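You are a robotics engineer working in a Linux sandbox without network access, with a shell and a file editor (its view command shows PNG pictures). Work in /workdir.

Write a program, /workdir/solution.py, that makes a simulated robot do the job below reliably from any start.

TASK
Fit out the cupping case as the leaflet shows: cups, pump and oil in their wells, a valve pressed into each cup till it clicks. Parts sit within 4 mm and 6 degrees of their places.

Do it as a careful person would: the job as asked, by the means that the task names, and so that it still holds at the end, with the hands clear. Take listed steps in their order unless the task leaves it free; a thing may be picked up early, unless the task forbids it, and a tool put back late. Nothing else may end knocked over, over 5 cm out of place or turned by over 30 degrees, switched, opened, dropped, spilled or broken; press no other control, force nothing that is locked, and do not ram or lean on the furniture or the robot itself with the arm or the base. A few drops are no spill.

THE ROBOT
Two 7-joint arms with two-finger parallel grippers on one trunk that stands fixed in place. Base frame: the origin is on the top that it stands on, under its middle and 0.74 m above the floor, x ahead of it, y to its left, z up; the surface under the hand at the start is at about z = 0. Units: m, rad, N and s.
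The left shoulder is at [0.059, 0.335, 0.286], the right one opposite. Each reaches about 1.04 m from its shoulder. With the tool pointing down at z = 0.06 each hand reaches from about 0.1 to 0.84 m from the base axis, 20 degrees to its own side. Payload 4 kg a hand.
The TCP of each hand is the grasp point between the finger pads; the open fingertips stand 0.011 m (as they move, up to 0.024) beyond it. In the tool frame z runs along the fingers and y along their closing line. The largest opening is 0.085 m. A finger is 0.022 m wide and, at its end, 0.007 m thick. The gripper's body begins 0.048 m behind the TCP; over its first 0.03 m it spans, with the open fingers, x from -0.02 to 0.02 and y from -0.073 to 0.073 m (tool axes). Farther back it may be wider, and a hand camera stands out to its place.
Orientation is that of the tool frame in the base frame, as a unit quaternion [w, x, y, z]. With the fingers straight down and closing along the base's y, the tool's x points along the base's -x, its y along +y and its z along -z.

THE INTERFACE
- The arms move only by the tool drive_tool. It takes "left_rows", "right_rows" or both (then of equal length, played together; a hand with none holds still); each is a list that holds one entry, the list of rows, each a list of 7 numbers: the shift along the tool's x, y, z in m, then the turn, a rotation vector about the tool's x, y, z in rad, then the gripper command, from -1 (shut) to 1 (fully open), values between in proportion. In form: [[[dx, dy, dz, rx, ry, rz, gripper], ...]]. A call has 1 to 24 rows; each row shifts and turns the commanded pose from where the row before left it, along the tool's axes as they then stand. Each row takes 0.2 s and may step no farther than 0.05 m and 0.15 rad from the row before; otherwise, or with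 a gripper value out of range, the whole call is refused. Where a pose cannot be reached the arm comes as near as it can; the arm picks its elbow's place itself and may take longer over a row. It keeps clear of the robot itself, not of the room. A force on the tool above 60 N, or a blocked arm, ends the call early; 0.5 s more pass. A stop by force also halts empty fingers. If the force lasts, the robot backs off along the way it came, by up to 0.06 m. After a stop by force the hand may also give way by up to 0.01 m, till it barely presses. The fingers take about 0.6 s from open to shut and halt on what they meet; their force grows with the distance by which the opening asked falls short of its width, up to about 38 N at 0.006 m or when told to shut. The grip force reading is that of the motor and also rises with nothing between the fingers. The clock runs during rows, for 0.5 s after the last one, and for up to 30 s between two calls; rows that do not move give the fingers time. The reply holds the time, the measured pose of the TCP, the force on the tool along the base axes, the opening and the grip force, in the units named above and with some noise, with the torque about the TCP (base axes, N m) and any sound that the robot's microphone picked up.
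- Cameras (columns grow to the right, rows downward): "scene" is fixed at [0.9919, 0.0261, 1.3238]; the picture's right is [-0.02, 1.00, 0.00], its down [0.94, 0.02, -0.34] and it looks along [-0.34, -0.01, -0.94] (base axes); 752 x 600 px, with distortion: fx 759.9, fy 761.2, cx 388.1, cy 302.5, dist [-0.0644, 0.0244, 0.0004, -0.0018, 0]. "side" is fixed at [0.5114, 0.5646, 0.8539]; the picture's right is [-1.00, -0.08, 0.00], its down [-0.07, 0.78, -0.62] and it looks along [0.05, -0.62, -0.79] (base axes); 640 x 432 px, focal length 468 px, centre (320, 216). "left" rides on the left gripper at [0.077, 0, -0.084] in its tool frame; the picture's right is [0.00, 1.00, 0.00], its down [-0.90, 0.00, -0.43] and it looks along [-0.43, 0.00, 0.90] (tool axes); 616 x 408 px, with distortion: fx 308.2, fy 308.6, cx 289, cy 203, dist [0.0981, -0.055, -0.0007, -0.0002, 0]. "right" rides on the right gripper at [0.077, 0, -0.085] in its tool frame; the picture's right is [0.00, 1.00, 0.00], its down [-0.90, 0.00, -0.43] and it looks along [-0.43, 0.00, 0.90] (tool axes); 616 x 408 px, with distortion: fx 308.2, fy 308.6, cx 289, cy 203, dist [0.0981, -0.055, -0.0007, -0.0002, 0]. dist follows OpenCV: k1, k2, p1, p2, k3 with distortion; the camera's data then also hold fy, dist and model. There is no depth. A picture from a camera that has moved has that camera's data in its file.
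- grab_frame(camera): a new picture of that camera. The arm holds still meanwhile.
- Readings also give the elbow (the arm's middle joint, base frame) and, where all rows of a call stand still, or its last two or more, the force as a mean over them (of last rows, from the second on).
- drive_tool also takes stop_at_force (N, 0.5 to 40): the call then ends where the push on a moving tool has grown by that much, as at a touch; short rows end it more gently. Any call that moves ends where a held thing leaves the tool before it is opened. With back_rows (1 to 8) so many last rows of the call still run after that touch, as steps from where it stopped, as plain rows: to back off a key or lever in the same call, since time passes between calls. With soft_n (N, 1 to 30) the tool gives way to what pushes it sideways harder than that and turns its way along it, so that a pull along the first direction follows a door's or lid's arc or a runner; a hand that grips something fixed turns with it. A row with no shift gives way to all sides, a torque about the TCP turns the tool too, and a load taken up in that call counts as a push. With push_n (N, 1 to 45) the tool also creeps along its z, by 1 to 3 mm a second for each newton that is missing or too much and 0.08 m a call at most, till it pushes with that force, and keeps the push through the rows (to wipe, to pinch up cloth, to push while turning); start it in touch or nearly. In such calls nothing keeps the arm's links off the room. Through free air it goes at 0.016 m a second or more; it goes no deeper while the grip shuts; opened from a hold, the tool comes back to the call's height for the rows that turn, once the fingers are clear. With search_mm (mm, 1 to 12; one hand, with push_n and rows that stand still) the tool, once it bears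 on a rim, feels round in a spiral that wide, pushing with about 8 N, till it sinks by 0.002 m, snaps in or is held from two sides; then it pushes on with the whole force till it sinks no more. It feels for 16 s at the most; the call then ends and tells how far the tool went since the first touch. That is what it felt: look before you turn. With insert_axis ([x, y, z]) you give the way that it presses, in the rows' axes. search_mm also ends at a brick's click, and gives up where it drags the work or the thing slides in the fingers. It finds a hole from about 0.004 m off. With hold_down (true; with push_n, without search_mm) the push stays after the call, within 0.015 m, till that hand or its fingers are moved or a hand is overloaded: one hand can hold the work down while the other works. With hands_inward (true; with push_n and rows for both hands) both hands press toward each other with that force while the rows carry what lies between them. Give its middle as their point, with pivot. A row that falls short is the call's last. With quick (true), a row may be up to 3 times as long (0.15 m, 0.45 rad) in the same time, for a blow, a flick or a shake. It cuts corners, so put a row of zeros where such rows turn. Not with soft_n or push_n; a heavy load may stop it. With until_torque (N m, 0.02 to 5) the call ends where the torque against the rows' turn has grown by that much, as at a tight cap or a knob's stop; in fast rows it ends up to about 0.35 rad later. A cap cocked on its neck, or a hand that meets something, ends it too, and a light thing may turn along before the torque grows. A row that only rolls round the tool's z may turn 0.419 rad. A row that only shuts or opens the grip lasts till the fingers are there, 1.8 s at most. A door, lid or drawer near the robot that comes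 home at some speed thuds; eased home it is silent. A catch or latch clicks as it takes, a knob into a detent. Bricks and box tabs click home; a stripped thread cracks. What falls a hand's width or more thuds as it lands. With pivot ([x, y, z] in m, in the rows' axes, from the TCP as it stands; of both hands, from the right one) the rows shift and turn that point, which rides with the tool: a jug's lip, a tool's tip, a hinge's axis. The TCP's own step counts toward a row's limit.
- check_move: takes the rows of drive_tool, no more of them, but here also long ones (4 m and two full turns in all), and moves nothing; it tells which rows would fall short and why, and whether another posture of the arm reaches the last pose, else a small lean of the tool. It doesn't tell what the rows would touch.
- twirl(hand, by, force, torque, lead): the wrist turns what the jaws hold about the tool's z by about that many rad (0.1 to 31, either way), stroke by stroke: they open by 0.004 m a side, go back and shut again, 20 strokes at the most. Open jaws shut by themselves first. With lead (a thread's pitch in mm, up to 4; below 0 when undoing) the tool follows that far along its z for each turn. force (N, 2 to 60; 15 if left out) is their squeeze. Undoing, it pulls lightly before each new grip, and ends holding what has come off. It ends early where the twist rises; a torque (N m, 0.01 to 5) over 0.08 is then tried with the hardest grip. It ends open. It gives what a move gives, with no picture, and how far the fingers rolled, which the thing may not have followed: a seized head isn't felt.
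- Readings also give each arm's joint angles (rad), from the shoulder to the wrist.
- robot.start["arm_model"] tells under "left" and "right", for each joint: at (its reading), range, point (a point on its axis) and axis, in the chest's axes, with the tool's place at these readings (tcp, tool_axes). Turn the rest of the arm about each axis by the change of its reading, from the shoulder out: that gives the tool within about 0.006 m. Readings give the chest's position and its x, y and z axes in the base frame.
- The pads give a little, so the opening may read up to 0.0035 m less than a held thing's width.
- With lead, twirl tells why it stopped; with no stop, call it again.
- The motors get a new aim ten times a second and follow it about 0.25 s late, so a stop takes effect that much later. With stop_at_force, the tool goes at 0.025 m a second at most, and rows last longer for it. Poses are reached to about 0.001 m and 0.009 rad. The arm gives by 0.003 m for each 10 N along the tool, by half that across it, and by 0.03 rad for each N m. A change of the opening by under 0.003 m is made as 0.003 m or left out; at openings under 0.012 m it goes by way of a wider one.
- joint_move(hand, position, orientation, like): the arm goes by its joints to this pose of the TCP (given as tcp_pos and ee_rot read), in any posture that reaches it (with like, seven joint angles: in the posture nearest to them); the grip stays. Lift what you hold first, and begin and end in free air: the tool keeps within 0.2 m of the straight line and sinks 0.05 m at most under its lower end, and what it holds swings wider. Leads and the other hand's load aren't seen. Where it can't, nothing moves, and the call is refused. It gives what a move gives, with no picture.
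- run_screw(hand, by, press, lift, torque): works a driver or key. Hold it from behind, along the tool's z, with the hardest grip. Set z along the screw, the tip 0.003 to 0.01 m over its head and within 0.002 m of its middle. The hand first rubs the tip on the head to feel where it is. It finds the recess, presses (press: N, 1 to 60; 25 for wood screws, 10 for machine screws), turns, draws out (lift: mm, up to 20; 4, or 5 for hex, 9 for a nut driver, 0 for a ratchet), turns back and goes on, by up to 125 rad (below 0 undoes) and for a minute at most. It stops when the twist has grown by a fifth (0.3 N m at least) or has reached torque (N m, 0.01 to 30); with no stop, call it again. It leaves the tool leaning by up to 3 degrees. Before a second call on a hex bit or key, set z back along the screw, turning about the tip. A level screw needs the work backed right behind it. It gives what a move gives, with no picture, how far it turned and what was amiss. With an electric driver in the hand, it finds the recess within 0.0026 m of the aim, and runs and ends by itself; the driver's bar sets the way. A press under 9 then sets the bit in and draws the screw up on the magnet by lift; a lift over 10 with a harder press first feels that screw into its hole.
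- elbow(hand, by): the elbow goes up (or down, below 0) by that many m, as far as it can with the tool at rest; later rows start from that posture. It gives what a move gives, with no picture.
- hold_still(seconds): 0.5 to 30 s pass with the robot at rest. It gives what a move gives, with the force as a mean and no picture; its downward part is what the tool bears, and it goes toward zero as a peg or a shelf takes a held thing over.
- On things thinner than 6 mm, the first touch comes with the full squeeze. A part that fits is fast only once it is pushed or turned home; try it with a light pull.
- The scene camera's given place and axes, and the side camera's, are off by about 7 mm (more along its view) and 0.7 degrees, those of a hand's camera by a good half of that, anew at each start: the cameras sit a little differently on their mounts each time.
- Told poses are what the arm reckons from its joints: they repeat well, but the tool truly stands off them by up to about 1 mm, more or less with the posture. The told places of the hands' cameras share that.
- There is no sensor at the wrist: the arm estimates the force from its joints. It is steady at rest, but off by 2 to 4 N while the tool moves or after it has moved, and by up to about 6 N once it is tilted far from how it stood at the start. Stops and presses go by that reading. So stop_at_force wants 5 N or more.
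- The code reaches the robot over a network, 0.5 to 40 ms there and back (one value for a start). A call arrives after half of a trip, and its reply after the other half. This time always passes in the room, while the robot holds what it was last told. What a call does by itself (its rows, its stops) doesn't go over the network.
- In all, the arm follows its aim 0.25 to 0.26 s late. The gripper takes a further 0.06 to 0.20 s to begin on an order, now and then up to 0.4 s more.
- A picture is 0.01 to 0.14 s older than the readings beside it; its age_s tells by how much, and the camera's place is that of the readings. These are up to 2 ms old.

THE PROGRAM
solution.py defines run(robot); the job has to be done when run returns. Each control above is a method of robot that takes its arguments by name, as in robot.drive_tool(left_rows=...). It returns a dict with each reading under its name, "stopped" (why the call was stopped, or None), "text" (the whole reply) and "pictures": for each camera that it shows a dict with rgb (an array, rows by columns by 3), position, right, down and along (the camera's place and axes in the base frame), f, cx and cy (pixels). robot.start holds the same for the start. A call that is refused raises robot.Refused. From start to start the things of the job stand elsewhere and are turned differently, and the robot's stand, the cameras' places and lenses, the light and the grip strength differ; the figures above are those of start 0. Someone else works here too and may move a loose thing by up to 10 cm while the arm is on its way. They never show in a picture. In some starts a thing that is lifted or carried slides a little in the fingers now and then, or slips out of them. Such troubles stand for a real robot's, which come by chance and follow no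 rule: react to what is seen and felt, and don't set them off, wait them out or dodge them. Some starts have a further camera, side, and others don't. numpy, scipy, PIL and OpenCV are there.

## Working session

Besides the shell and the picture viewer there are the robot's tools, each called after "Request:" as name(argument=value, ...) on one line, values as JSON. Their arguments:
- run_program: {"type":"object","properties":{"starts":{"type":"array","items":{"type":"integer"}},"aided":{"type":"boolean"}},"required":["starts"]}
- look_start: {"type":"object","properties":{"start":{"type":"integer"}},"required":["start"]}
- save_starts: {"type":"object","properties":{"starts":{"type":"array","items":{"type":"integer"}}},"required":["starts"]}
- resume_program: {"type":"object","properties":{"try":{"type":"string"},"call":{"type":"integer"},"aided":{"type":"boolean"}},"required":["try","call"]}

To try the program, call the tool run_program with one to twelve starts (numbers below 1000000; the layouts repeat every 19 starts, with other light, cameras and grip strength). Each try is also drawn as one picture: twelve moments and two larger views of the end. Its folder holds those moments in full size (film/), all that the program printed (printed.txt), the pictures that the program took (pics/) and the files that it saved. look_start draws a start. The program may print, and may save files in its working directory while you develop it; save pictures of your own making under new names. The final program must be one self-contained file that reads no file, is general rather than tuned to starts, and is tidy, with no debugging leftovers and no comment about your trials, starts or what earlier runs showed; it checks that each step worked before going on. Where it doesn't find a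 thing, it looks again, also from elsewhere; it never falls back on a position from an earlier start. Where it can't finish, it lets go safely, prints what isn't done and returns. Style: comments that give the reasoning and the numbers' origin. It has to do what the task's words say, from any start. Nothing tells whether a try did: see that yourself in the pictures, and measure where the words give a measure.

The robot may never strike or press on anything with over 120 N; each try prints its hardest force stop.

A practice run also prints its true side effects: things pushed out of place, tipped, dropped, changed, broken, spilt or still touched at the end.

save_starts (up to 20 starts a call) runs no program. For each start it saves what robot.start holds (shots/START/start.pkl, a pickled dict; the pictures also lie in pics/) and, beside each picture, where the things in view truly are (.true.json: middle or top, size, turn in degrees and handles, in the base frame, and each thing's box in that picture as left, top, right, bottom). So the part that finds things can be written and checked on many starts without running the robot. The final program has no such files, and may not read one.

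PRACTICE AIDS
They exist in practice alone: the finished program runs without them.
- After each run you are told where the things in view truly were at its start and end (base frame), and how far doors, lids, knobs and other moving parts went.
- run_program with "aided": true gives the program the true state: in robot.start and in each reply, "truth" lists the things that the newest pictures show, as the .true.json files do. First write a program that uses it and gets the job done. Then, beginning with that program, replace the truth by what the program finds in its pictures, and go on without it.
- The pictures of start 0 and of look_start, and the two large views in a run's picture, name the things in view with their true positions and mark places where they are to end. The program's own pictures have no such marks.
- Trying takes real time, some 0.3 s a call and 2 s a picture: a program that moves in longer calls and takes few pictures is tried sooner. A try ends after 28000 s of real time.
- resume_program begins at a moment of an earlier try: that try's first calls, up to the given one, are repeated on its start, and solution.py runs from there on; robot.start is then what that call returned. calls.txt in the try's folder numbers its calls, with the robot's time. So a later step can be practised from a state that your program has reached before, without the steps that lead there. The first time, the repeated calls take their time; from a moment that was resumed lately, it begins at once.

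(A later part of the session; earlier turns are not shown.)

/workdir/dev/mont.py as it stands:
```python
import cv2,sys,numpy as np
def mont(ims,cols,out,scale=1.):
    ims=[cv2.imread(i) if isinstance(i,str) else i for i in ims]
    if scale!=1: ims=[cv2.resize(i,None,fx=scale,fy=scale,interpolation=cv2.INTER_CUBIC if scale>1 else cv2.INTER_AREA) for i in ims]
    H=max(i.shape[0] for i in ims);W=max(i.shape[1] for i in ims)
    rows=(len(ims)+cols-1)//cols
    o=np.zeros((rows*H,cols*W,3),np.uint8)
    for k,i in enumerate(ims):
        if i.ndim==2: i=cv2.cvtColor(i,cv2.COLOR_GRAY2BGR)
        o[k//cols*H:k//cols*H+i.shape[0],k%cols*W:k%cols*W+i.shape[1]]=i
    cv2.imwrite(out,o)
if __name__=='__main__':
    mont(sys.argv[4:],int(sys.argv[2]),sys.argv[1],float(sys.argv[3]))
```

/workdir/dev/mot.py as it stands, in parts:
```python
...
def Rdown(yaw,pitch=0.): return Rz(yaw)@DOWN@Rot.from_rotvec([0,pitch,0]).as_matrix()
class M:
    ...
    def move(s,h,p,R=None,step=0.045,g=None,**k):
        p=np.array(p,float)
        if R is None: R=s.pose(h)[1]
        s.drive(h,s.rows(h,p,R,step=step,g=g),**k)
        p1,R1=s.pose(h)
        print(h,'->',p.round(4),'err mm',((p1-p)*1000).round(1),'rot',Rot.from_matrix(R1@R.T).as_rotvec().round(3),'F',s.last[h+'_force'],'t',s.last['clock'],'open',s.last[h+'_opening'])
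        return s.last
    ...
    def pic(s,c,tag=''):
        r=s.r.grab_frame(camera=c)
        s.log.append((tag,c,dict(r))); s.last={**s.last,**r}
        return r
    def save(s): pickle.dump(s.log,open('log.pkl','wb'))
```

View /workdir/v/a.png

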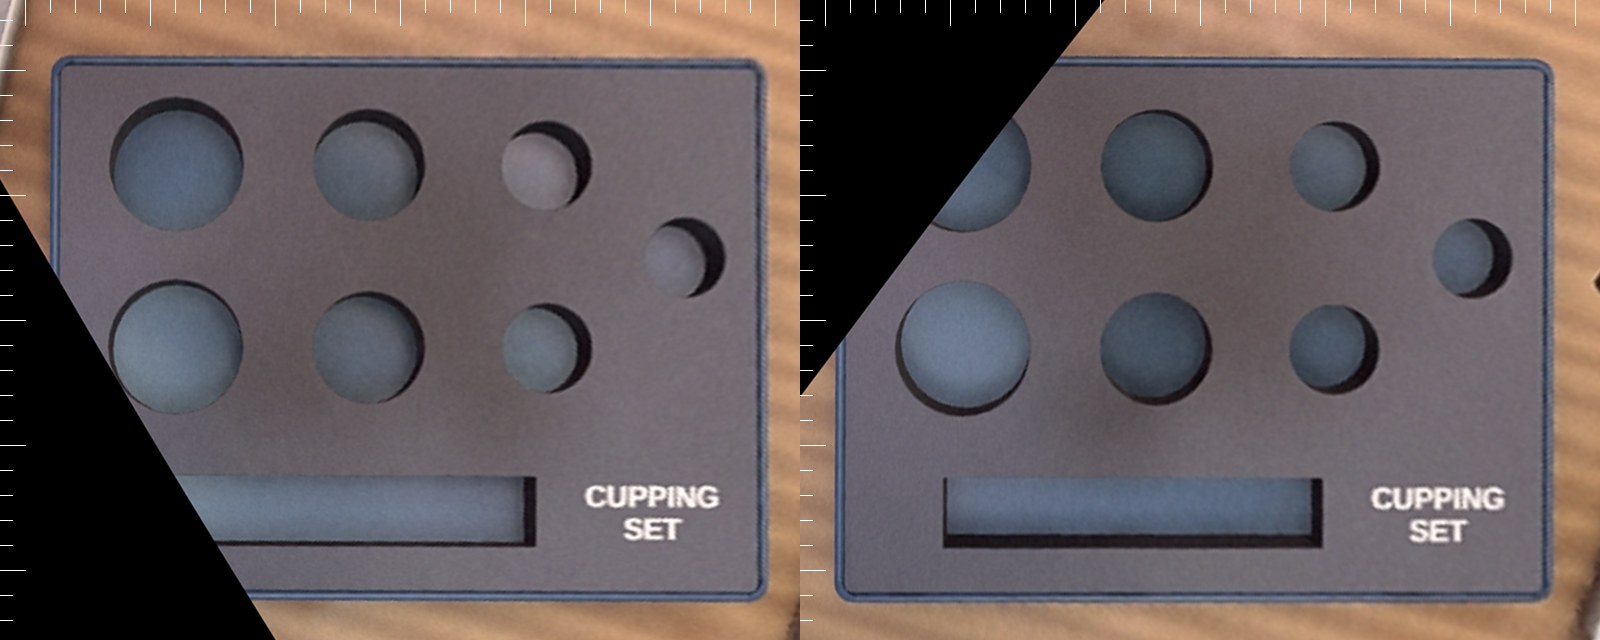

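View /workdir/v/b.png

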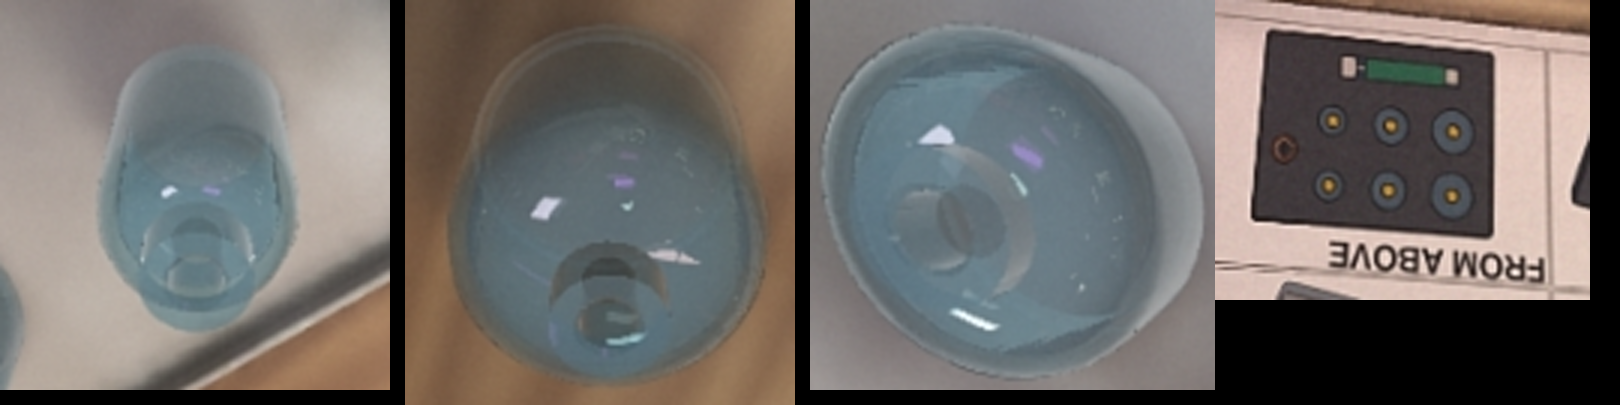

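```bash
cd /workdir; cat dev/mot.py > solution.py; cat >> solution.py <<'E'
def run(robot):
    m=M(robot)
    def J(h):
        print('    q',m.last[h+'_joint angles'],'elb',m.last[h+'_elbow'],m.last.get(h+" joints allow a turn about the tool's z of"), [ (k,v) for k,v in m.last.items() if 'short' in k or 'note' in k])
    m.move('left',[0.40,0.45,0.35],Rdown(0)); J('left')
    m.move('right',[0.55,-0.1,0.2],Rdown(0)); J('right')
    for y in (0.5,1,1.5,2,1,0,-1,-2,-3,-4,-5,-6,-5,-4,-3,-2,-1,0):
        m.move('right',[0.55,-0.1,0.2],Rdown(y)); J('right')
        if y in(-1,-2): m.pic('side')
    m.move('right',[0.5,-0.45,0.35],Rdown(0)); J('right')
    m.move('left',[0.5,0.05,0.2],Rdown(0)); J('left')
    for y in (-0.5,-1,-1.5,-2,-3,-2,-1,0,1,2,3,4,5,6,5,4,3,2,1,0):
        m.move('left',[0.5,0.05,0.2],Rdown(y)); J('left')
    m.save()
E
```

```text
(no output)
```

Request:
run_program(starts=[2])

```text
start 2: the program ran to its end; ended at 82 s after 46 calls; force stops 0; side effects: none; picture: runs/005_start2/film.png
truly, at the start (base frame, m): cupping case middle [0.473, -0.087, 0.011], turned 87.0 degrees; large vacuum cup middle [0.405, -0.37, 0.033], turned 61.0 degrees; large vacuum cup middle [0.574, -0.462, 0.033], turned 83.0 degrees; medium vacuum cup middle [0.415, -0.443, 0.033], turned 83.0 degrees; medium vacuum cup middle [0.504, -0.373, 0.033], turned 83.0 degrees; small vacuum cup middle [0.495, -0.452, 0.033], turned 83.0 degrees; small vacuum cup middle [0.584, -0.383, 0.033], turned 83.0 degrees; hand pump middle [0.414, 0.218, 0.017], turned -170.0 degrees; glide oil bottle middle [0.421, 0.166, 0.042], turned 81.0 degrees; cup valve middle [0.578, 0.161, 0.018], turned 100.0 degrees; cup valve middle [0.534, 0.154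, 0.018], turned 100.0 degrees; cup valve middle [0.57, 0.21, 0.018], turned 100.0 degrees; cup valve middle [0.525, 0.203, 0.018], turned 100.0 degrees; cup valve middle [0.561, 0.26, 0.018], turned 100.0 degrees; cup valve middle [0.517, 0.252, 0.018], turned 100.0 degrees; valve tray middle [0.471, 0.194, 0.007], turned 100.0 degrees
truly, at the end (base frame, m): cupping case middle [0.473, -0.087, 0.011], turned 87.0 degrees; large vacuum cup middle [0.405, -0.37, 0.033], turned 61.0 degrees; large vacuum cup middle [0.574, -0.462, 0.033], turned 83.0 degrees; medium vacuum cup middle [0.415, -0.443, 0.033], turned 83.0 degrees; medium vacuum cup middle [0.504, -0.373, 0.033], turned 83.0 degrees; small vacuum cup middle [0.495, -0.452, 0.033], turned 83.0 degrees; small vacuum cup middle [0.584, -0.383, 0.033], turned 83.0 degrees; hand pump middle [0.414, 0.218, 0.017], turned -170.0 degrees; glide oil bottle middle [0.421, 0.166, 0.042], turned 81.0 degrees; cup valve middle [0.578, 0.161, 0.018], turned 100.0 degrees; cup valve middle [0.534, 0.154, 0.018], turned 100.0 degrees; cup valve middle [0.57, 0.21, 0.018], turned 100.0 degrees; cup valve middle [0.525, 0.203, 0.018], turned 100.0 degrees; cup valve middle [0.561, 0.26, 0.018], turned 100.0 degrees; cup valve middle [0.517, 0.252, 0.018], turned 100.0 degrees; valve tray middle [0.471, 0.194, 0.007], turned 100.0 degrees
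 0.6] t 58.3 open 0.0853
    q [-0.031, 1.031, -1.433, 1.365, 1.016, 1.564, 0.853] elb [0.417, 0.352, 0.5079] [2.269, -5.411] []
left -> [0.5  0.05 0.2 ] err mm [ 0.4  0.6 -0.5] rot [-0.004  0.     0.006] F [0.0, -0.4, 0.7] t 60.5 open 0.0853
    q [-0.016, 0.925, -1.253, 1.372, 0.869, 1.442, -0.066] elb [0.3921, 0.3451, 0.544] [3.316, -4.363] []
left -> [0.5  0.05 0.2 ] err mm [-0.9 -0.8  0.6] rot [ 0.004 -0.002 -0.003] F [-0.4, -0.5, 1.9] t 62.6 open 0.0853
    q [0.052, 0.812, -1.025, 1.372, 0.695, 1.337, -0.946] elb [0.3621, 0.3231, 0.5789] [4.363, -3.316] []
left -> [0.5  0.05 0.2 ] err mm [ 0.4  0.4 -0.6] rot [ 0.  0. -0.] F [-1.6, 1.0, 1.4] t 64.7 open 0.0853
    q [0.138, 0.724, -0.791, 1.374, 0.518, 1.255, -1.82] elb [0.334, 0.2991, 0.6041] [5.236, -2.443] []
left -> [0.5  0.05 0.2 ] err mm [-0.6 -0.7  1.3] rot [-0.001 -0.002 -0.004] F [0.5, -0.2, 1.3] t 66.8 open 0.0853
    q [0.257, 0.653, -0.546, 1.382, 0.346, 1.199, -2.69] elb [0.306, 0.272, 0.6221] [6.283, -1.396] []
left -> [0.5  0.05 0.2 ] err mm [-0.2  0.4 -1.4] rot [-0.004  0.003  0.002] F [0.3, -0.1, 2.4] t 69.2 open 0.0853
    q [0.977, 0.663, 0.735, 1.417, -0.457, 1.236, -3.058] elb [0.2121, 0.1159, 0.6151] [6.283, -0.349] []
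left -> [0.5  0.05 0.2 ] err mm [0.5 0.7 1. ] rot [0.005 0.004 0.001] F [-0.1, -0.8, 0.5] t 71.3 open 0.0853
    q [0.885, 0.627, 0.553, 1.403, -0.333, 1.21, -2.155] elb [0.2229, 0.141, 0.625] [6.283, -1.396] []
left -> [0.5  0.05 0.2 ] err mm [-0.1 -0.7  0.1] rot [-0.001  0.002 -0.004] F [-1.7, 0.5, 0.1] t 73.5 open 0.0853
    q [0.74, 0.595, 0.297, 1.403, -0.18, 1.169, -1.274] elb [0.2389, 0.174, 0.6331] [5.236, -2.443] []
left -> [0.5  0.05 0.2 ] err mm [0.3 0.4 0.1] rot [-0.    -0.004 -0.001] F [0.3, 0.0, 1.5] t 75.6 open 0.0853
    q [0.592, 0.585, 0.047, 1.401, -0.026, 1.152, -0.398] elb [0.256, 0.2049, 0.636] [4.189, -3.316] []
left -> [0.5  0.05 0.2 ] err mm [-0.4 -0.2 -0.7] rot [ 0.  0. -0.] F [-0.8, -1.0, 1.4] t 77.7 open 0.0853
    q [0.445, 0.602, -0.204, 1.391, 0.126, 1.161, 0.476] elb [0.276, 0.2332, 0.6328] [3.142, -4.363] []
left -> [0.5  0.05 0.2 ] err mm [0.2 0.  0.7] rot [-0.001 -0.003  0.003] F [-0.9, 0.1, 1.4] t 79.9 open 0.0853
    q [0.302, 0.635, -0.456, 1.384, 0.286, 1.183, 1.351] elb [0.2981, 0.2619, 0.6259] [2.269, -5.411] []
left -> [0.5  0.05 0.2 ] err mm [-0.1 -0.1 -0.6] rot [-0.004 -0.002 -0.006] F [-1.0, 0.8, 1.9] t 82.0 open 0.0853
    q [0.185, 0.689, -0.682, 1.384, 0.44, 1.22, 2.243] elb [0.3211, 0.288, 0.613] [1.222, -6.283] []
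```

```bash
cd /workdir; d=$(ls -d runs/* | tail -1); echo $d; paste - - < $d/printed.txt | sed -e 's/ -> \[[^]]*\]//' -e 's/F \[[^]]*\]//' -e 's/open [0-9.]*//' | tr -s ' ' | cut -c1-260; python3 dev/mont.py v/a.png 2 1.2 $(ls $d/pics/*side.png | head -3) shots/5/pics/000_side.png
```

```text
runs/005_start2
left err mm [ 0.5 -1.7 0.5] rot [ 0. -0.002 0.002] t 3.8 	 q [-1.319, 0.386, -1.389, 1.567, 0.38, 1.504, 3.06] elb [0.088, 0.48, 0.6779] [0.698, -6.283] []
right err mm [ 0.2 -1.1 0.6] rot [ 0. -0.002 0. ] t 6.5 	 q [2.965, -0.967, 1.829, 1.346, 0.927, 1.491, 2.08] elb [0.4, -0.3768, 0.5298] [5.236, -1.047] []
right err mm [-0.1 0.2 -0.2] rot [0.003 0.003 0.001] t 7.8 	 q [2.957, -1.019, 1.745, 1.34, 0.993, 1.546, 2.543] elb [0.4111, -0.3831, 0.5119] [5.76, -0.524] []
right err mm [-0.2 -0.2 0.6] rot [-0.004 0.003 -0.003] t 9.3 	 q [2.957, -1.072, 1.656, 1.335, 1.065, 1.614, 3.0] elb [0.422, -0.3851, 0.4931] [6.283, -0.175] []
right err mm [-1.7 -0.3 0. ] rot [ 0.001 -0.004 -0.285] t 10.9 	 q [3.032, -1.41, 1.112, 1.351, 1.506, 2.049, 3.065] elb [0.473, -0.366, 0.359] [6.283, 0.0] []
right err mm [-2.7 0.8 -1.1] rot [ 0.002 -0.004 -0.785] t 12.4 	 q [3.033, -1.412, 1.114, 1.354, 1.506, 2.046, 3.06] elb [0.473, -0.366, 0.3579] [6.283, 0.0] []
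right err mm [-0.2 0.4 -0.4] rot [-0.003 -0.006 0.002] t 13.3 	 q [3.0, -1.333, 1.241, 1.347, 1.407, 1.939, 2.869] elb [0.4649, -0.378, 0.39] [6.283, -0.175] []
right err mm [ 0.1 -0.7 -0.2] rot [ 0. 0.004 -0.004] t 15.4 	 q [2.955, -1.152, 1.529, 1.339, 1.168, 1.703, 1.951] elb [0.4369, -0.3899, 0.462] [5.236, -1.047] []
right err mm [0.5 1. 0. ] rot [-0.001 0.003 0.001] t 17.6 	 q [2.96, -1.061, 1.677, 1.333, 1.051, 1.599, 1.014] elb [0.4209, -0.3839, 0.4958] [4.189, -2.094] []
right err mm [-0.1 -0.4 0.4] rot [-0.002 -0.001 0.006] t 19.7 	 q [2.971, -0.962, 1.843, 1.342, 0.916, 1.487, 0.094] elb [0.399, -0.375, 0.532] [3.316, -3.142] []
right err mm [-0.6 -0.4 0.5] rot [ 0.002 0. -0.004] t 21.9 	 q [3.009, -0.864, 2.035, 1.342, 0.763, 1.384, -0.819] elb [0.375, -0.3571, 0.5639] [2.269, -4.189] []
right err mm [ 0.4 -0.1 -0.6] rot [ 0.001 -0.003 0.001] t 24.0 	 q [3.06, -0.799, 2.19, 1.342, 0.646, 1.318, -1.733] elb [0.358, -0.3389, 0.5829] [1.222, -5.061] []
right err mm [0.2 0.4 0.6] rot [-0. -0.003 0.001] t 26.1 	 q [3.06, -0.803, 2.178, 1.339, 0.658, 1.326, -2.742] elb [0.3588, -0.339, 0.5819] [0.175, -6.109] []
right err mm [ 0.3 -1.7 -0.2] rot [0.008 0.003 0.655] t 27.5 	 q [3.054, -0.798, 2.194, 1.339, 0.635, 1.319, -3.068] elb [0.3579, -0.34, 0.5831] [0.0, -6.283] []
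right err mm [ 0.1 -0.4 0.9] rot [-0.001 0.002 -0.001] t 28.6 	 q [3.042, -0.822, 2.135, 1.337, 0.689, 1.349, -2.765] elb [0.3647, -0.3452, 0.576] [0.175, -6.109] []
right err mm [ 0.2 0.1 -0.7] rot [ 0. -0.004 0.003] t 30.7 	 q [2.981, -0.925, 1.911, 1.349, 0.867, 1.44, -1.885] elb [0.3899, -0.37, 0.544] [1.222, -5.061] []
right err mm [-0.4 -0.2 0.6] rot [ 0.006 -0.004 -0.004] t 32.8 	 q [2.95, -1.026, 1.726, 1.351, 1.007, 1.55, -0.972] elb [0.4119, -0.385, 0.509] [2.269, -4.189] []
right err mm [ 0. 0.7 -0.6] rot [-0.006 0.001 0.002] t 35.0 	 q [2.958, -1.117, 1.588, 1.337, 1.124, 1.663, -0.024] elb [0.4312, -0.387, 0.476] [3.316, -3.142] []
right err mm [ 0.6 -0.3 0.6] rot [ 0.006 -0.001 0.003] t 37.1 	 q [2.955, -1.197, 1.454, 1.344, 1.225, 1.754, 0.932] elb [0.445, -0.3908, 0.4451] [4.189, -2.094] []
right err mm [-0.1 -0.1 -0.4] rot [-0.004 0.004 -0.002] t 39.3 	 q [2.965, -1.201, 1.457, 1.335, 1.229, 1.765, 1.925] elb [0.4459, -0.387, 0.4439] [5.236, -1.047] []
right err mm [-0.3 0.9 -0.3] rot [ 0. 0. -0.004] t 42.4 	 q [2.133, -0.876, 1.375, 1.326, 0.909, 1.874, 2.646] elb [0.2388, -0.5941, 0.5599] [6.283, -0.524] []
left err mm [-0.9 1.7 0.5] rot [-0.002 -0.002 0.002] t 45.6 	 q [0.07, 0.773, -0.946, 1.382, 0.628, 1.299, 2.098] elb [0.3501, 0.3181, 0.5908] [1.222, -6.283] []
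left err mm [-0.9 -0.4 -1.1] rot [ 0. 0.002 -0.004] t 47.7 	 q [0.04, 0.827, -1.054, 1.374, 0.714, 1.346, 2.541] elb [0.366, 0.3268, 0.575] [0.698, -6.283] []
left err mm [-0.2 -0.1 0.4] rot [-0.002 0.001 -0.006] t 49.1 	 q [0.009, 0.876, -1.159, 1.368, 0.794, 1.398, 2.993] elb [0.3802, 0.336, 0.56] [0.175, -6.283] []
left err mm [-0.8 0.3 -0.2] rot [0.003 0.003 0.101] t 50.7 	 q [0.047, 1.408, -2.028, 1.37, 1.487, 2.051, 3.065] elb [0.475, 0.3248, 0.3591] [0.0, -6.283] []
left err mm [-1.9 0.5 -0.4] rot [-0. -0.007 0.602] t 51.4 	 q [0.045, 1.407, -2.025, 1.384, 1.489, 2.046, 3.054] elb [0.4739, 0.3258, 0.36] [0.0, -6.283] []
left err mm [-3. 0.8 -0.2] rot [-0.002 -0.007 1.593] t 52.1 	 q [0.045, 1.407, -2.025, 1.388, 1.485, 2.046, 3.06] elb [0.4739, 0.3258, 0.36] [0.0, -6.283] []
left err mm [-3.9 0.6 -0.2] rot [ 0.002 -0.006 0.593] t 52.8 	 q [0.045, 1.407, -2.026, 1.391, 1.484, 2.046, 3.056] elb [0.4739, 0.3258, 0.36] [0.0, -6.283] []
left err mm [ 0.8 -0.3 -0.6] rot [-0.004 0. -0.006] t 54.1 	 q [-0.009, 1.288, -1.831, 1.37, 1.333, 1.869, 2.712] elb [0.462, 0.347, 0.409] [0.349, -6.283] []
left err mm [0.1 0. 0.7] rot [0. 0. 0.006] t 56.2 	 q [-0.037, 1.119, -1.574, 1.367, 1.127, 1.663, 1.784] elb [0.435, 0.356, 0.4749] [1.396, -6.283] []
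left err mm [-0.4 -0.4 0.3] rot [ 0.004 0. -0.006] t 58.3 	 q [-0.031, 1.031, -1.433, 1.365, 1.016, 1.564, 0.853] elb [0.417, 0.352, 0.5079] [2.269, -5.411] []
left err mm [ 0.4 0.6 -0.5] rot [-0.004 0. 0.006] t 60.5 	 q [-0.016, 0.925, -1.253, 1.372, 0.869, 1.442, -0.066] elb [0.3921, 0.3451, 0.544] [3.316, -4.363] []
left err mm [-0.9 -0.8 0.6] rot [ 0.004 -0.002 -0.003] t 62.6 	 q [0.052, 0.812, -1.025, 1.372, 0.695, 1.337, -0.946] elb [0.3621, 0.3231, 0.5789] [4.363, -3.316] []
left err mm [ 0.4 0.4 -0.6] rot [ 0. 0. -0.] t 64.7 	 q [0.138, 0.724, -0.791, 1.374, 0.518, 1.255, -1.82] elb [0.334, 0.2991, 0.6041] [5.236, -2.443] []
left err mm [-0.6 -0.7 1.3] rot [-0.001 -0.002 -0.004] t 66.8 	 q [0.257, 0.653, -0.546, 1.382, 0.346, 1.199, -2.69] elb [0.306, 0.272, 0.6221] [6.283, -1.396] []
left err mm [-0.2 0.4 -1.4] rot [-0.004 0.003 0.002] t 69.2 	 q [0.977, 0.663, 0.735, 1.417, -0.457, 1.236, -3.058] elb [0.2121, 0.1159, 0.6151] [6.283, -0.349] []
left err mm [0.5 0.7 1. ] rot [0.005 0.004 0.001] t 71.3 	 q [0.885, 0.627, 0.553, 1.403, -0.333, 1.21, -2.155] elb [0.2229, 0.141, 0.625] [6.283, -1.396] []
left err mm [-0.1 -0.7 0.1] rot [-0.001 0.002 -0.004] t 73.5 	 q [0.74, 0.595, 0.297, 1.403, -0.18, 1.169, -1.274] elb [0.2389, 0.174, 0.6331] [5.236, -2.443] []
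left err mm [0.3 0.4 0.1] rot [-0. -0.004 -0.001] t 75.6 	 q [0.592, 0.585, 0.047, 1.401, -0.026, 1.152, -0.398] elb [0.256, 0.2049, 0.636] [4.189, -3.316] []
left err mm [-0.4 -0.2 -0.7] rot [ 0. 0. -0.] t 77.7 	 q [0.445, 0.602, -0.204, 1.391, 0.126, 1.161, 0.476] elb [0.276, 0.2332, 0.6328] [3.142, -4.363] []
left err mm [0.2 0. 0.7] rot [-0.001 -0.003 0.003] t 79.9 	 q [0.302, 0.635, -0.456, 1.384, 0.286, 1.183, 1.351] elb [0.2981, 0.2619, 0.6259] [2.269, -5.411] []
left err mm [-0.1 -0.1 -0.6] rot [-0.004 -0.002 -0.006] t 82.0 	 q [0.185, 0.689, -0.682, 1.384, 0.44, 1.22, 2.243] elb [0.3211, 0.288, 0.613] [1.222, -6.283] []
```

View /workdir/v/a.png

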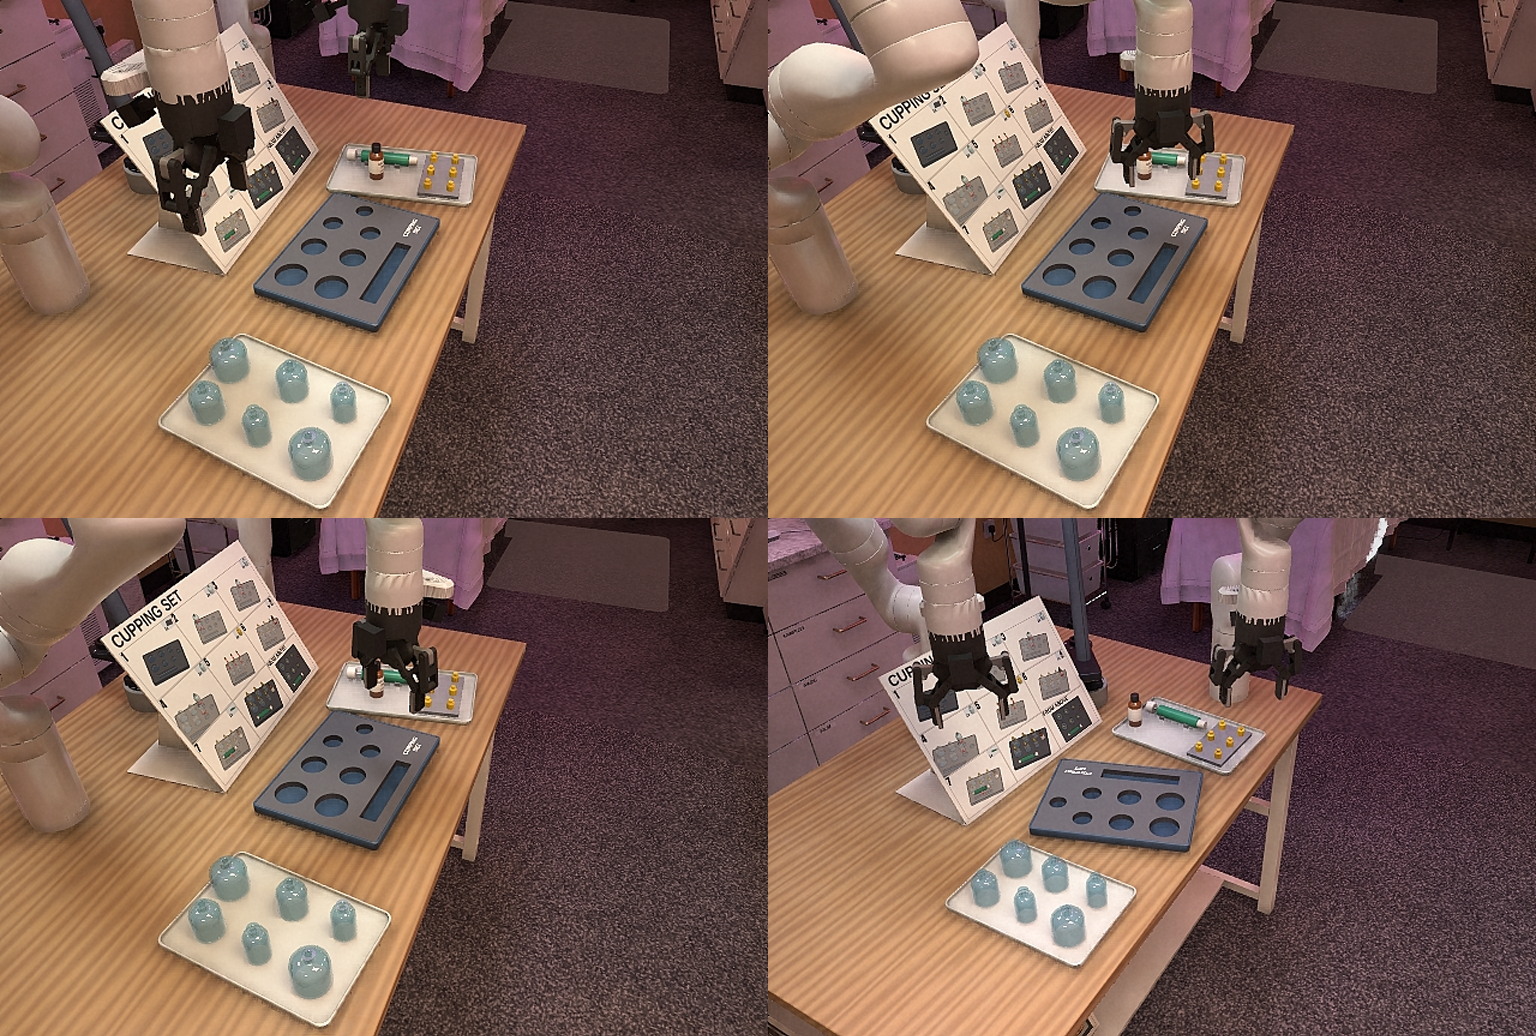

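```bash
cd /workdir; cat runs/004_start0/calls.txt | tr '\n' ';' | cut -c1-900; echo; python3 - <<'E'
import pickle,glob,numpy as np
for s in list(range(38))+[41]:
    d=pickle.load(open(f'shots/{s}/start.pkl','rb'))
    print(s,np.round(d['left_joint angles'],1),np.round(d['left_elbow'],2),np.round(d['right_joint angles'],1),np.round(d['right_elbow'],2),d['right_tcp_pos'] if s>18 else '',d['pictures']['left']['f'],d['pictures']['left']['cx'],d['pictures']['left']['rgb'].shape[:2], 'side' in d['pictures'])
E
```

```text
1 2.1 s drive_tool;2 2.1 s grab_frame;3 3.6 s drive_tool;4 3.6 s grab_frame;5 4.9 s drive_tool;6 4.9 s grab_frame;7 8.1 s drive_tool;8 8.2 s grab_frame;9 11.4 s drive_tool;10 13.5 s drive_tool;11 13.5 s grab_frame;12 15.2 s drive_tool;13 17.7 s drive_tool;14 17.7 s grab_frame;15 20.8 s drive_tool;16 20.8 s grab_frame;17 21.9 s drive_tool;18 21.9 s grab_frame;19 23.6 s drive_tool;20 23.6 s grab_frame;21 24.7 s drive_tool;22 24.7 s grab_frame;23 25.8 s drive_tool;24 27.4 s drive_tool;25 27.4 s grab_frame;26 28.9 s drive_tool;27 28.9 s grab_frame;28 30.1 s drive_tool;29 30.1 s grab_frame;30 30.1 s grab_frame;31 30.1 s grab_frame;32 30.2 s check_move;

0 [-0.2  0.2 -0.7  1.6  0.2  1.4  2.6] [0.15 0.35 0.7 ] [-0.3  0.3 -0.9  1.5  0.3  1.4  2.5] [ 0.18 -0.38  0.69]  308.2 289.0 (408, 616) True
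1 [-0.1  0.3 -0.7  1.6  0.2  1.3  2.5] [0.19 0.35 0.69] [-0.7  0.7 -1.4  1.6  0.7  1.5  2.4] [ 0.24 -0.5   0.62]  308.2 289.0 (408, 616) True
2 [ 0.3  0.5 -0.4  1.4  0.2  1.3  2.4] [0.24 0.28 0.66] [ 2.1 -0.8  1.4  1.8  0.7  1.5  2.3] [ 0.21 -0.57  0.6 ]  308.2 289.0 (408, 616) True
3 [-0.3  0.2 -0.7  1.6  0.1  1.4  2.7] [0.13 0.36 0.7 ] [ 0.1  0.4 -0.6  1.5  0.2  1.3  2.4] [ 0.22 -0.33  0.68]  308.2 289.0 (408, 616) True
4 [-0.   0.3 -0.6  1.6  0.2  1.3  2.5] [0.18 0.34 0.69] [-0.1  0.3 -0.7  1.5  0.2  1.4  2.5] [ 0.18 -0.34  0.69]  308.2 289.0 (408, 616) True
5 [-0.2  0.6 -0.9  1.4  0.4  1.3  2.5] [0.27 0.39 0.64] [-0.6  0.6 -1.2  1.5  0.5  1.4  2.5] [ 0.24 -0.45  0.64]  308.2 289.0 (408, 616) True
6 [ 0.1  0.4 -0.6  1.6  0.2  1.3  2.4] [0.22 0.33 0.68] [-0.3  0.3 -0.9  1.6  0.2  1.4  2.6] [ 0.16 -0.37  0.69]  308.2 289.0 (408, 616) True
7 [ 0.   0.3 -0.6  1.5  0.2  1.3  2.5] [0.2  0.33 0.68] [-0.2  0.3 -0.8  1.6  0.2  1.3  2.5] [ 0.19 -0.36  0.69]  308.2 289.0 (408, 616) True
8 [-0.   0.4 -0.7  1.6  0.2  1.2  2.5] [0.21 0.34 0.68] [-0.4  0.5 -1.   1.5  0.4  1.4  2.5] [ 0.24 -0.42  0.66]  308.2 289.0 (408, 616) True
9 [ 2.3 -0.8  1.3  1.6  0.8  1.8  2.3] [0.25 0.55 0.59] [ 0.2  0.4 -0.5  1.4  0.2  1.3  2.4] [ 0.23 -0.3   0.67]  308.2 289.0 (408, 616) True
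10 [ 0.2  0.4 -0.5  1.6  0.2  1.2  2.4] [0.23 0.31 0.67] [-0.9  0.8 -1.6  1.8  0.8  1.4  2.3] [ 0.24 -0.55  0.59]  308.2 289.0 (408, 616) True
11 [-0.5  0.4 -1.3  1.5  0.4  1.5  2.3] [0.21 0.42 0.67] [-0.4  0.3 -1.   1.6  0.3  1.4  2.5] [ 0.18 -0.38  0.69]  308.2 289.0 (408, 616) True
12 [-0.6  0.6 -1.2  1.5  0.5  1.4  2.5] [0.23 0.46 0.65] [ 0.   0.3 -0.7  1.4  0.2  1.4  2.5] [ 0.2  -0.34  0.68]  308.2 289.0 (408, 616) True
13 [-0.1  0.3 -0.7  1.5  0.2  1.4  2.5] [0.19 0.34 0.69] [-0.6  0.6 -1.3  1.6  0.6  1.4  2.4] [ 0.26 -0.48  0.63]  308.2 289.0 (408, 616) True
14 [ 0.1  0.3 -0.4  1.5  0.1  1.4  2.6] [0.18 0.32 0.69] [-0.2  0.3 -0.8  1.5  0.2  1.5  2.5] [ 0.17 -0.36  0.69]  308.2 289.0 (408, 616) True
15 [-0.   0.3 -0.7  1.5  0.2  1.4  2.5] [0.19 0.34 0.68] [-0.5  0.5 -1.1  1.4  0.5  1.5  2.5] [ 0.24 -0.43  0.65]  308.2 289.0 (408, 616) True
16 [-0.1  0.4 -0.8  1.6  0.3  1.3  2.4] [0.21 0.35 0.68] [-0.5  0.6 -1.1  1.5  0.5  1.4  2.5] [ 0.25 -0.44  0.64]  308.2 289.0 (408, 616) True
17 [-0.   0.3 -0.6  1.7  0.2  1.2  2.5] [0.19 0.34 0.68] [-0.3  0.4 -0.8  1.7  0.3  1.2  2.5] [ 0.19 -0.37  0.68]  308.2 289.0 (408, 616) True
18 [-0.6  0.5 -1.5  1.6  0.5  1.5  2.3] [0.21 0.46 0.66] [-0.5  0.6 -1.1  1.6  0.5  1.3  2.5] [ 0.24 -0.45  0.65]  308.2 289.0 (408, 616) True
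19 [ 0.3  0.2 -0.5  1.5  0.1  1.4  2.4] [0.14 0.31 0.7 ] [-0.8  0.4  0.1  1.4 -0.   1.3 -2.3] [ 0.18 -0.45  0.67] [0.3912, -0.6688, 0.2935] 308.2 289.0 (408, 616) True
20 [-0.2  0.3 -0.8  1.6  0.3  1.3  2.5] [0.19 0.36 0.68] [-0.6  0.6 -1.1  1.4  0.5  1.4  2.6] [ 0.24 -0.46  0.64] [0.5128, -0.3076, 0.287] 308.2 289.0 (408, 616) True
21 [ 0.4  0.2 -0.3  1.5  0.1  1.4  2.4] [0.14 0.3  0.7 ] [-0.8  0.7 -1.5  1.7  0.7  1.4  2.3] [ 0.25 -0.54  0.6 ] [0.4537, -0.3001, 0.2581] 308.2 289.0 (408, 616) True
22 [-0.3  0.4 -1.1  1.4  0.4  1.5  2.4] [0.21 0.39 0.68] [-0.1  0.3 -0.7  1.6  0.2  1.4  2.6] [ 0.17 -0.35  0.69] [0.4235, -0.1779, 0.3202] 308.2 289.0 (408, 616) True
23 [-0.5  0.6 -1.1  1.6  0.5  1.3  2.4] [0.26 0.44 0.64] [-0.2  0.4 -0.8  1.7  0.3  1.2  2.5] [ 0.2  -0.37  0.68] [0.4222, -0.1821, 0.2646] 308.2 289.0 (408, 616) True
24 [-0.   0.4 -0.7  1.6  0.3  1.2  2.4] [0.22 0.34 0.67] [-0.1  0.2 -0.6  1.6  0.1  1.4  2.6] [ 0.16 -0.35  0.7 ] [0.4206, -0.1866, 0.3295] 308.2 289.0 (408, 616) True
25 [ 0.   0.2 -0.4  1.5  0.1  1.4  2.7] [0.15 0.33 0.7 ] [ 0.   0.4 -0.6  1.6  0.2  1.2  2.5] [ 0.21 -0.34  0.68] [0.4356, -0.1465, 0.2707] 308.2 289.0 (408, 616) True
26 [ 0.   0.4 -0.6  1.5  0.2  1.4  2.5] [0.2  0.34 0.68] [-0.3  0.4 -0.9  1.7  0.3  1.2  2.5] [ 0.19 -0.38  0.68] [0.4197, -0.1882, 0.2688] 308.2 289.0 (408, 616) True
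27 [-0.2  0.5 -0.8  1.5  0.4  1.2  2.5] [0.26 0.38 0.65] [-0.1  0.3 -0.8  1.6  0.3  1.3  2.5] [ 0.2  -0.36  0.68] [0.4318, -0.1592, 0.2992] 308.2 289.0 (408, 616) True
28 [ 2.1 -0.5  1.3  1.7  0.5  1.6  2.3] [0.17 0.5  0.65] [ 0.4  0.5 -0.3  1.4  0.2  1.3  2.4] [ 0.24 -0.26  0.66] [0.457, -0.0504, 0.2638] 308.2 289.0 (408, 616) True
29 [ 0.5  0.4 -0.5  1.5  0.2  1.3  2.2] [0.2  0.27 0.68] [-0.8  0.6 -1.5  1.5  0.6  1.6  2.5] [ 0.21 -0.51  0.64] [0.4498, -0.3046, 0.3274] 308.2 289.0 (408, 616) True
30 [-0.3  0.4 -1.   1.5  0.3  1.5  2.4] [0.2  0.38 0.68] [-0.1  0.3 -0.7  1.5  0.2  1.4  2.5] [ 0.19 -0.34  0.69] [0.433, -0.1536, 0.3276] 308.2 289.0 (408, 616) True
31 [-0.2  0.2 -0.7  1.6  0.2  1.3  2.6] [0.15 0.35 0.7 ] [-0.   0.4 -0.7  1.5  0.2  1.3  2.5] [ 0.2  -0.34  0.68] [0.4366, -0.1441, 0.3021] 308.2 289.0 (408, 616) True
32 [-0.   0.3 -0.7  1.5  0.2  1.4  2.5] [0.2  0.34 0.68] [-0.3  0.3 -0.9  1.6  0.3  1.4  2.5] [ 0.18 -0.37  0.69] [0.4231, -0.18, 0.3195] 308.2 289.0 (408, 616) True
33 [ 0.   0.3 -0.6  1.4  0.2  1.5  2.6] [0.17 0.34 0.69] [-0.2  0.3 -0.8  1.5  0.2  1.4  2.5] [ 0.18 -0.36  0.69] [0.4275, -0.17, 0.3299] 308.2 289.0 (408, 616) True
34 [-0.   0.3 -0.7  1.5  0.2  1.4  2.5] [0.2  0.34 0.68] [-0.6  0.6 -1.4  1.5  0.6  1.5  2.4] [ 0.24 -0.48  0.64] [0.4757, -0.2636, 0.3102] 308.2 289.0 (408, 616) True
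35 [-0.3  0.5 -0.8  1.5  0.4  1.3  2.6] [0.24 0.4  0.66] [-0.3  0.3 -0.9  1.5  0.2  1.5  2.5] [ 0.17 -0.37  0.69] [0.4214, -0.1843, 0.352] 308.2 289.0 (408, 616) True
36 [-0.1  0.4 -0.7  1.6  0.2  1.2  2.5] [0.21 0.35 0.68] [-0.6  0.6 -1.3  1.6  0.6  1.4  2.4] [ 0.26 -0.48  0.62] [0.4784, -0.2586, 0.2587] 308.2 289.0 (408, 616) True
37 [ 0.   0.3 -0.6  1.6  0.2  1.3  2.5] [0.19 0.34 0.69] [-0.1  0.3 -0.7  1.5  0.2  1.4  2.5] [ 0.19 -0.35  0.69] [0.4311, -0.1595, 0.3177] 308.2 289.0 (408, 616) True
41 [-0.3  0.7 -0.8  1.3  0.5  1.4  2.6] [0.3  0.42 0.62] [-0.4  0.6 -1.1  1.4  0.5  1.4  2.5] [ 0.26 -0.42  0.65] [0.4974, -0.2192, 0.2981] 308.2 289.0 (408, 616) True
```

```bash
cd /workdir; cat > dev/mot2.py <<'E'
import numpy as np, pickle, time
from scipy.spatial.transform import Rotation as Rot
def wrap(a): return (a+np.pi)%(2*np.pi)-np.pi
def frame(h,p=0.):
    c,s=np.cos(h),np.sin(h)
    x=np.array([np.cos(p)*c,np.cos(p)*s,np.sin(p)]); z=np.array([np.sin(p)*c,np.sin(p)*s,-np.cos(p)])
    return np.column_stack([x,np.cross(z,x),z])
LOG=[]
class Hand:
    def __init__(s,robot,name):
        s.r=robot;s.n=name;s.side=1 if name=='left' else -1;s.sh=np.array([0.06,0.335*s.side,0.286]);s.g=1.;s.take(robot.start)
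    def take(s,r):
        n=s.n;s.last=r;s.p=np.array(r[n+'_tcp_pos']);q=r[n+'_ee_rot'];s.R=Rot.from_quat([*q[1:],q[0]]).as_matrix()
        s.q=np.array(r[n+'_joint angles']);s.F=np.array(r[n+'_force']);s.w=r[n+'_opening'];s.elb=np.array(r[n+'_elbow'])
    def az(s,p): return np.arctan2(p[1]-s.sh[1],p[0]-s.sh[0])
    def hp(s):
        y=s.R[:,1]; h=np.arctan2(y[0],-y[1]); ref=s.az(s.p)-s.side*s.q[6]
        return ref+wrap(h-ref), np.arcsin(s.R[2,0])
    def rows(s,way,step=0.04):
        p,R=s.p,s.R;h,t=s.hp();out=[]
        for p1,h1,t1 in way:
            p1=np.array(p1,float);p0=p
            n=max(1,int(np.ceil(max(np.linalg.norm(p1-p0)/step,np.hypot(h1-h,t1-t)/0.135))))
            for k in range(1,n+1):
                pk=p0+(p1-p0)*k/n;Rk=frame(h+(h1-h)*k/n,t+(t1-t)*k/n)
                out.append([*(R.T@(pk-p)),*Rot.from_matrix(R.T@Rk).as_rotvec(),s.g]);p,R=pk,Rk
            h,t=h1,t1
        return [[float(x) for x in r] for r in out]
    def drive(s,rows,**k):
        for i in range(0,len(rows),24):
            s.take(s.r.drive_tool(**{s.n+'_rows':[rows[i:i+24]]},**k))
            if s.last['stopped']: print('   STOP',s.last['stopped']);break
        ex={k:v for k,v in s.last.items() if not k.startswith(('left_','right_','chest')) and k not in('text','stopped','clock','truth','pictures') and 'joints allow' not in k}
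        if ex: print('   EXTRA',ex)
    def go(s,p,h=None,t=None,step=0.04,quiet=False,**k):
        h0,t0=s.hp();h=h0 if h is None else h;t=t0 if t is None else t
        s.drive(s.rows([(p,h,t)],step),**k)
        if not quiet: print(s.n,np.round(p,4),'e',((s.p-p)*1e3).round(1),(Rot.from_matrix(s.R@frame(h,t).T).as_rotvec()*1e3).round(),'F',s.F,'q',s.q.round(1),'ez',s.elb[2].round(2),'t',s.last['clock'])
    def grip(s,w,n=1):
        s.g=float(np.clip(w/0.085*2-1,-1,1));s.drive([[0,0,0,0,0,0,s.g]]*n)
        print(s.n,'grip',w,s.w,s.last[s.n+'_grasp_force'],s.last['clock'])
    def pic(s,tag='',cam=None):
        cam=cam or s.n;r=s.r.grab_frame(camera=cam)
        LOG.append(dict(tag=tag,cam=cam,pic=r['pictures'][cam],p=s.p.copy(),R=s.R.copy(),w=s.w,truth=r.get('truth')));return r
    def home(s):
        h,t=s.hp();s.go([*s.p[:2],0.38],h,0.)
        if s.q[1]<0:
            q=Rot.from_matrix(s.R).as_quat()
            s.take(s.r.joint_move(hand=s.n,position=s.p.tolist(),orientation=[q[3],*q[:3]],like=[0,0.4,-0.5,1.5,0.2,1.4,float(s.q[6])]))
            print('unflip',s.q,s.last['clock'],s.last['stopped'])
        s.park()
    def park(s):
        p=np.array([0.42,0.45*s.side,0.36]);s.go([*s.p[:2],0.36]);s.go(p,s.az(p),0.)
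    def up(s):
        s.take(s.r.elbow(hand=s.n,by=0.2));print('elbow',s.elb,s.q.round(2),s.last['clock'],s.last['stopped'])
def save(): pickle.dump(LOG,open('log.pkl','wb'))
E
cat dev/mot2.py > solution.py; cat >> solution.py <<'E'
def run(robot):
    L,R=Hand(robot,'left'),Hand(robot,'right')
    L.home();R.home();L.up();R.up()
    T=L.pic('survey','scene')['truth']; L.pic('survey');R.pic('survey')
    case=[t for t in T if 'case' in t['name']][0]; c=np.array(case['centre'])
    lf=[t for t in T if 'leaflet' in t['name']]
    n=np.radians(lf[0]['yaw']-90) if lf else 0.
    print('leaflet',lf)
    for H in (R,L):
        H.go([c[0],c[1],0.36],n,0.)
        for dh,z,off in ((0,0.2,0),(-1.2,0.16,0.01),(1.2,0.16,0.01),(0,0.10,0.03),(0.5,0.10,0.0),(-0.5,0.25,0.05)):
            H.go([c[0]+off*np.cos(n),c[1]+off*np.sin(n),z],n+dh,0.);H.pic('case')
        H.go([c[0],c[1],0.18],n,0.35);H.pic('case')
        H.go([c[0]+0.05*np.cos(n),c[1]+0.05*np.sin(n),0.15],n,-0.3);H.pic('case')
        if H is R:
            p=H.p.copy()
            for d in ([0,0,0],[0,0,0],[1,0,0],[1,0,0],[0.5,0,0],[0,0.5,0],[0,0.5,0],[0,0.5,0],[0,0,0.5],[0,0,0.5],[-3,0,0],[0,0,0]):
                p0=H.p.copy();H.drive([[*(H.R.T@np.array(d)*1e-3),0,0,0,1]]);print(d,((H.p-p0)*1e3).round(1))
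        H.park()
    save()
E
```

```text
(no output)
```

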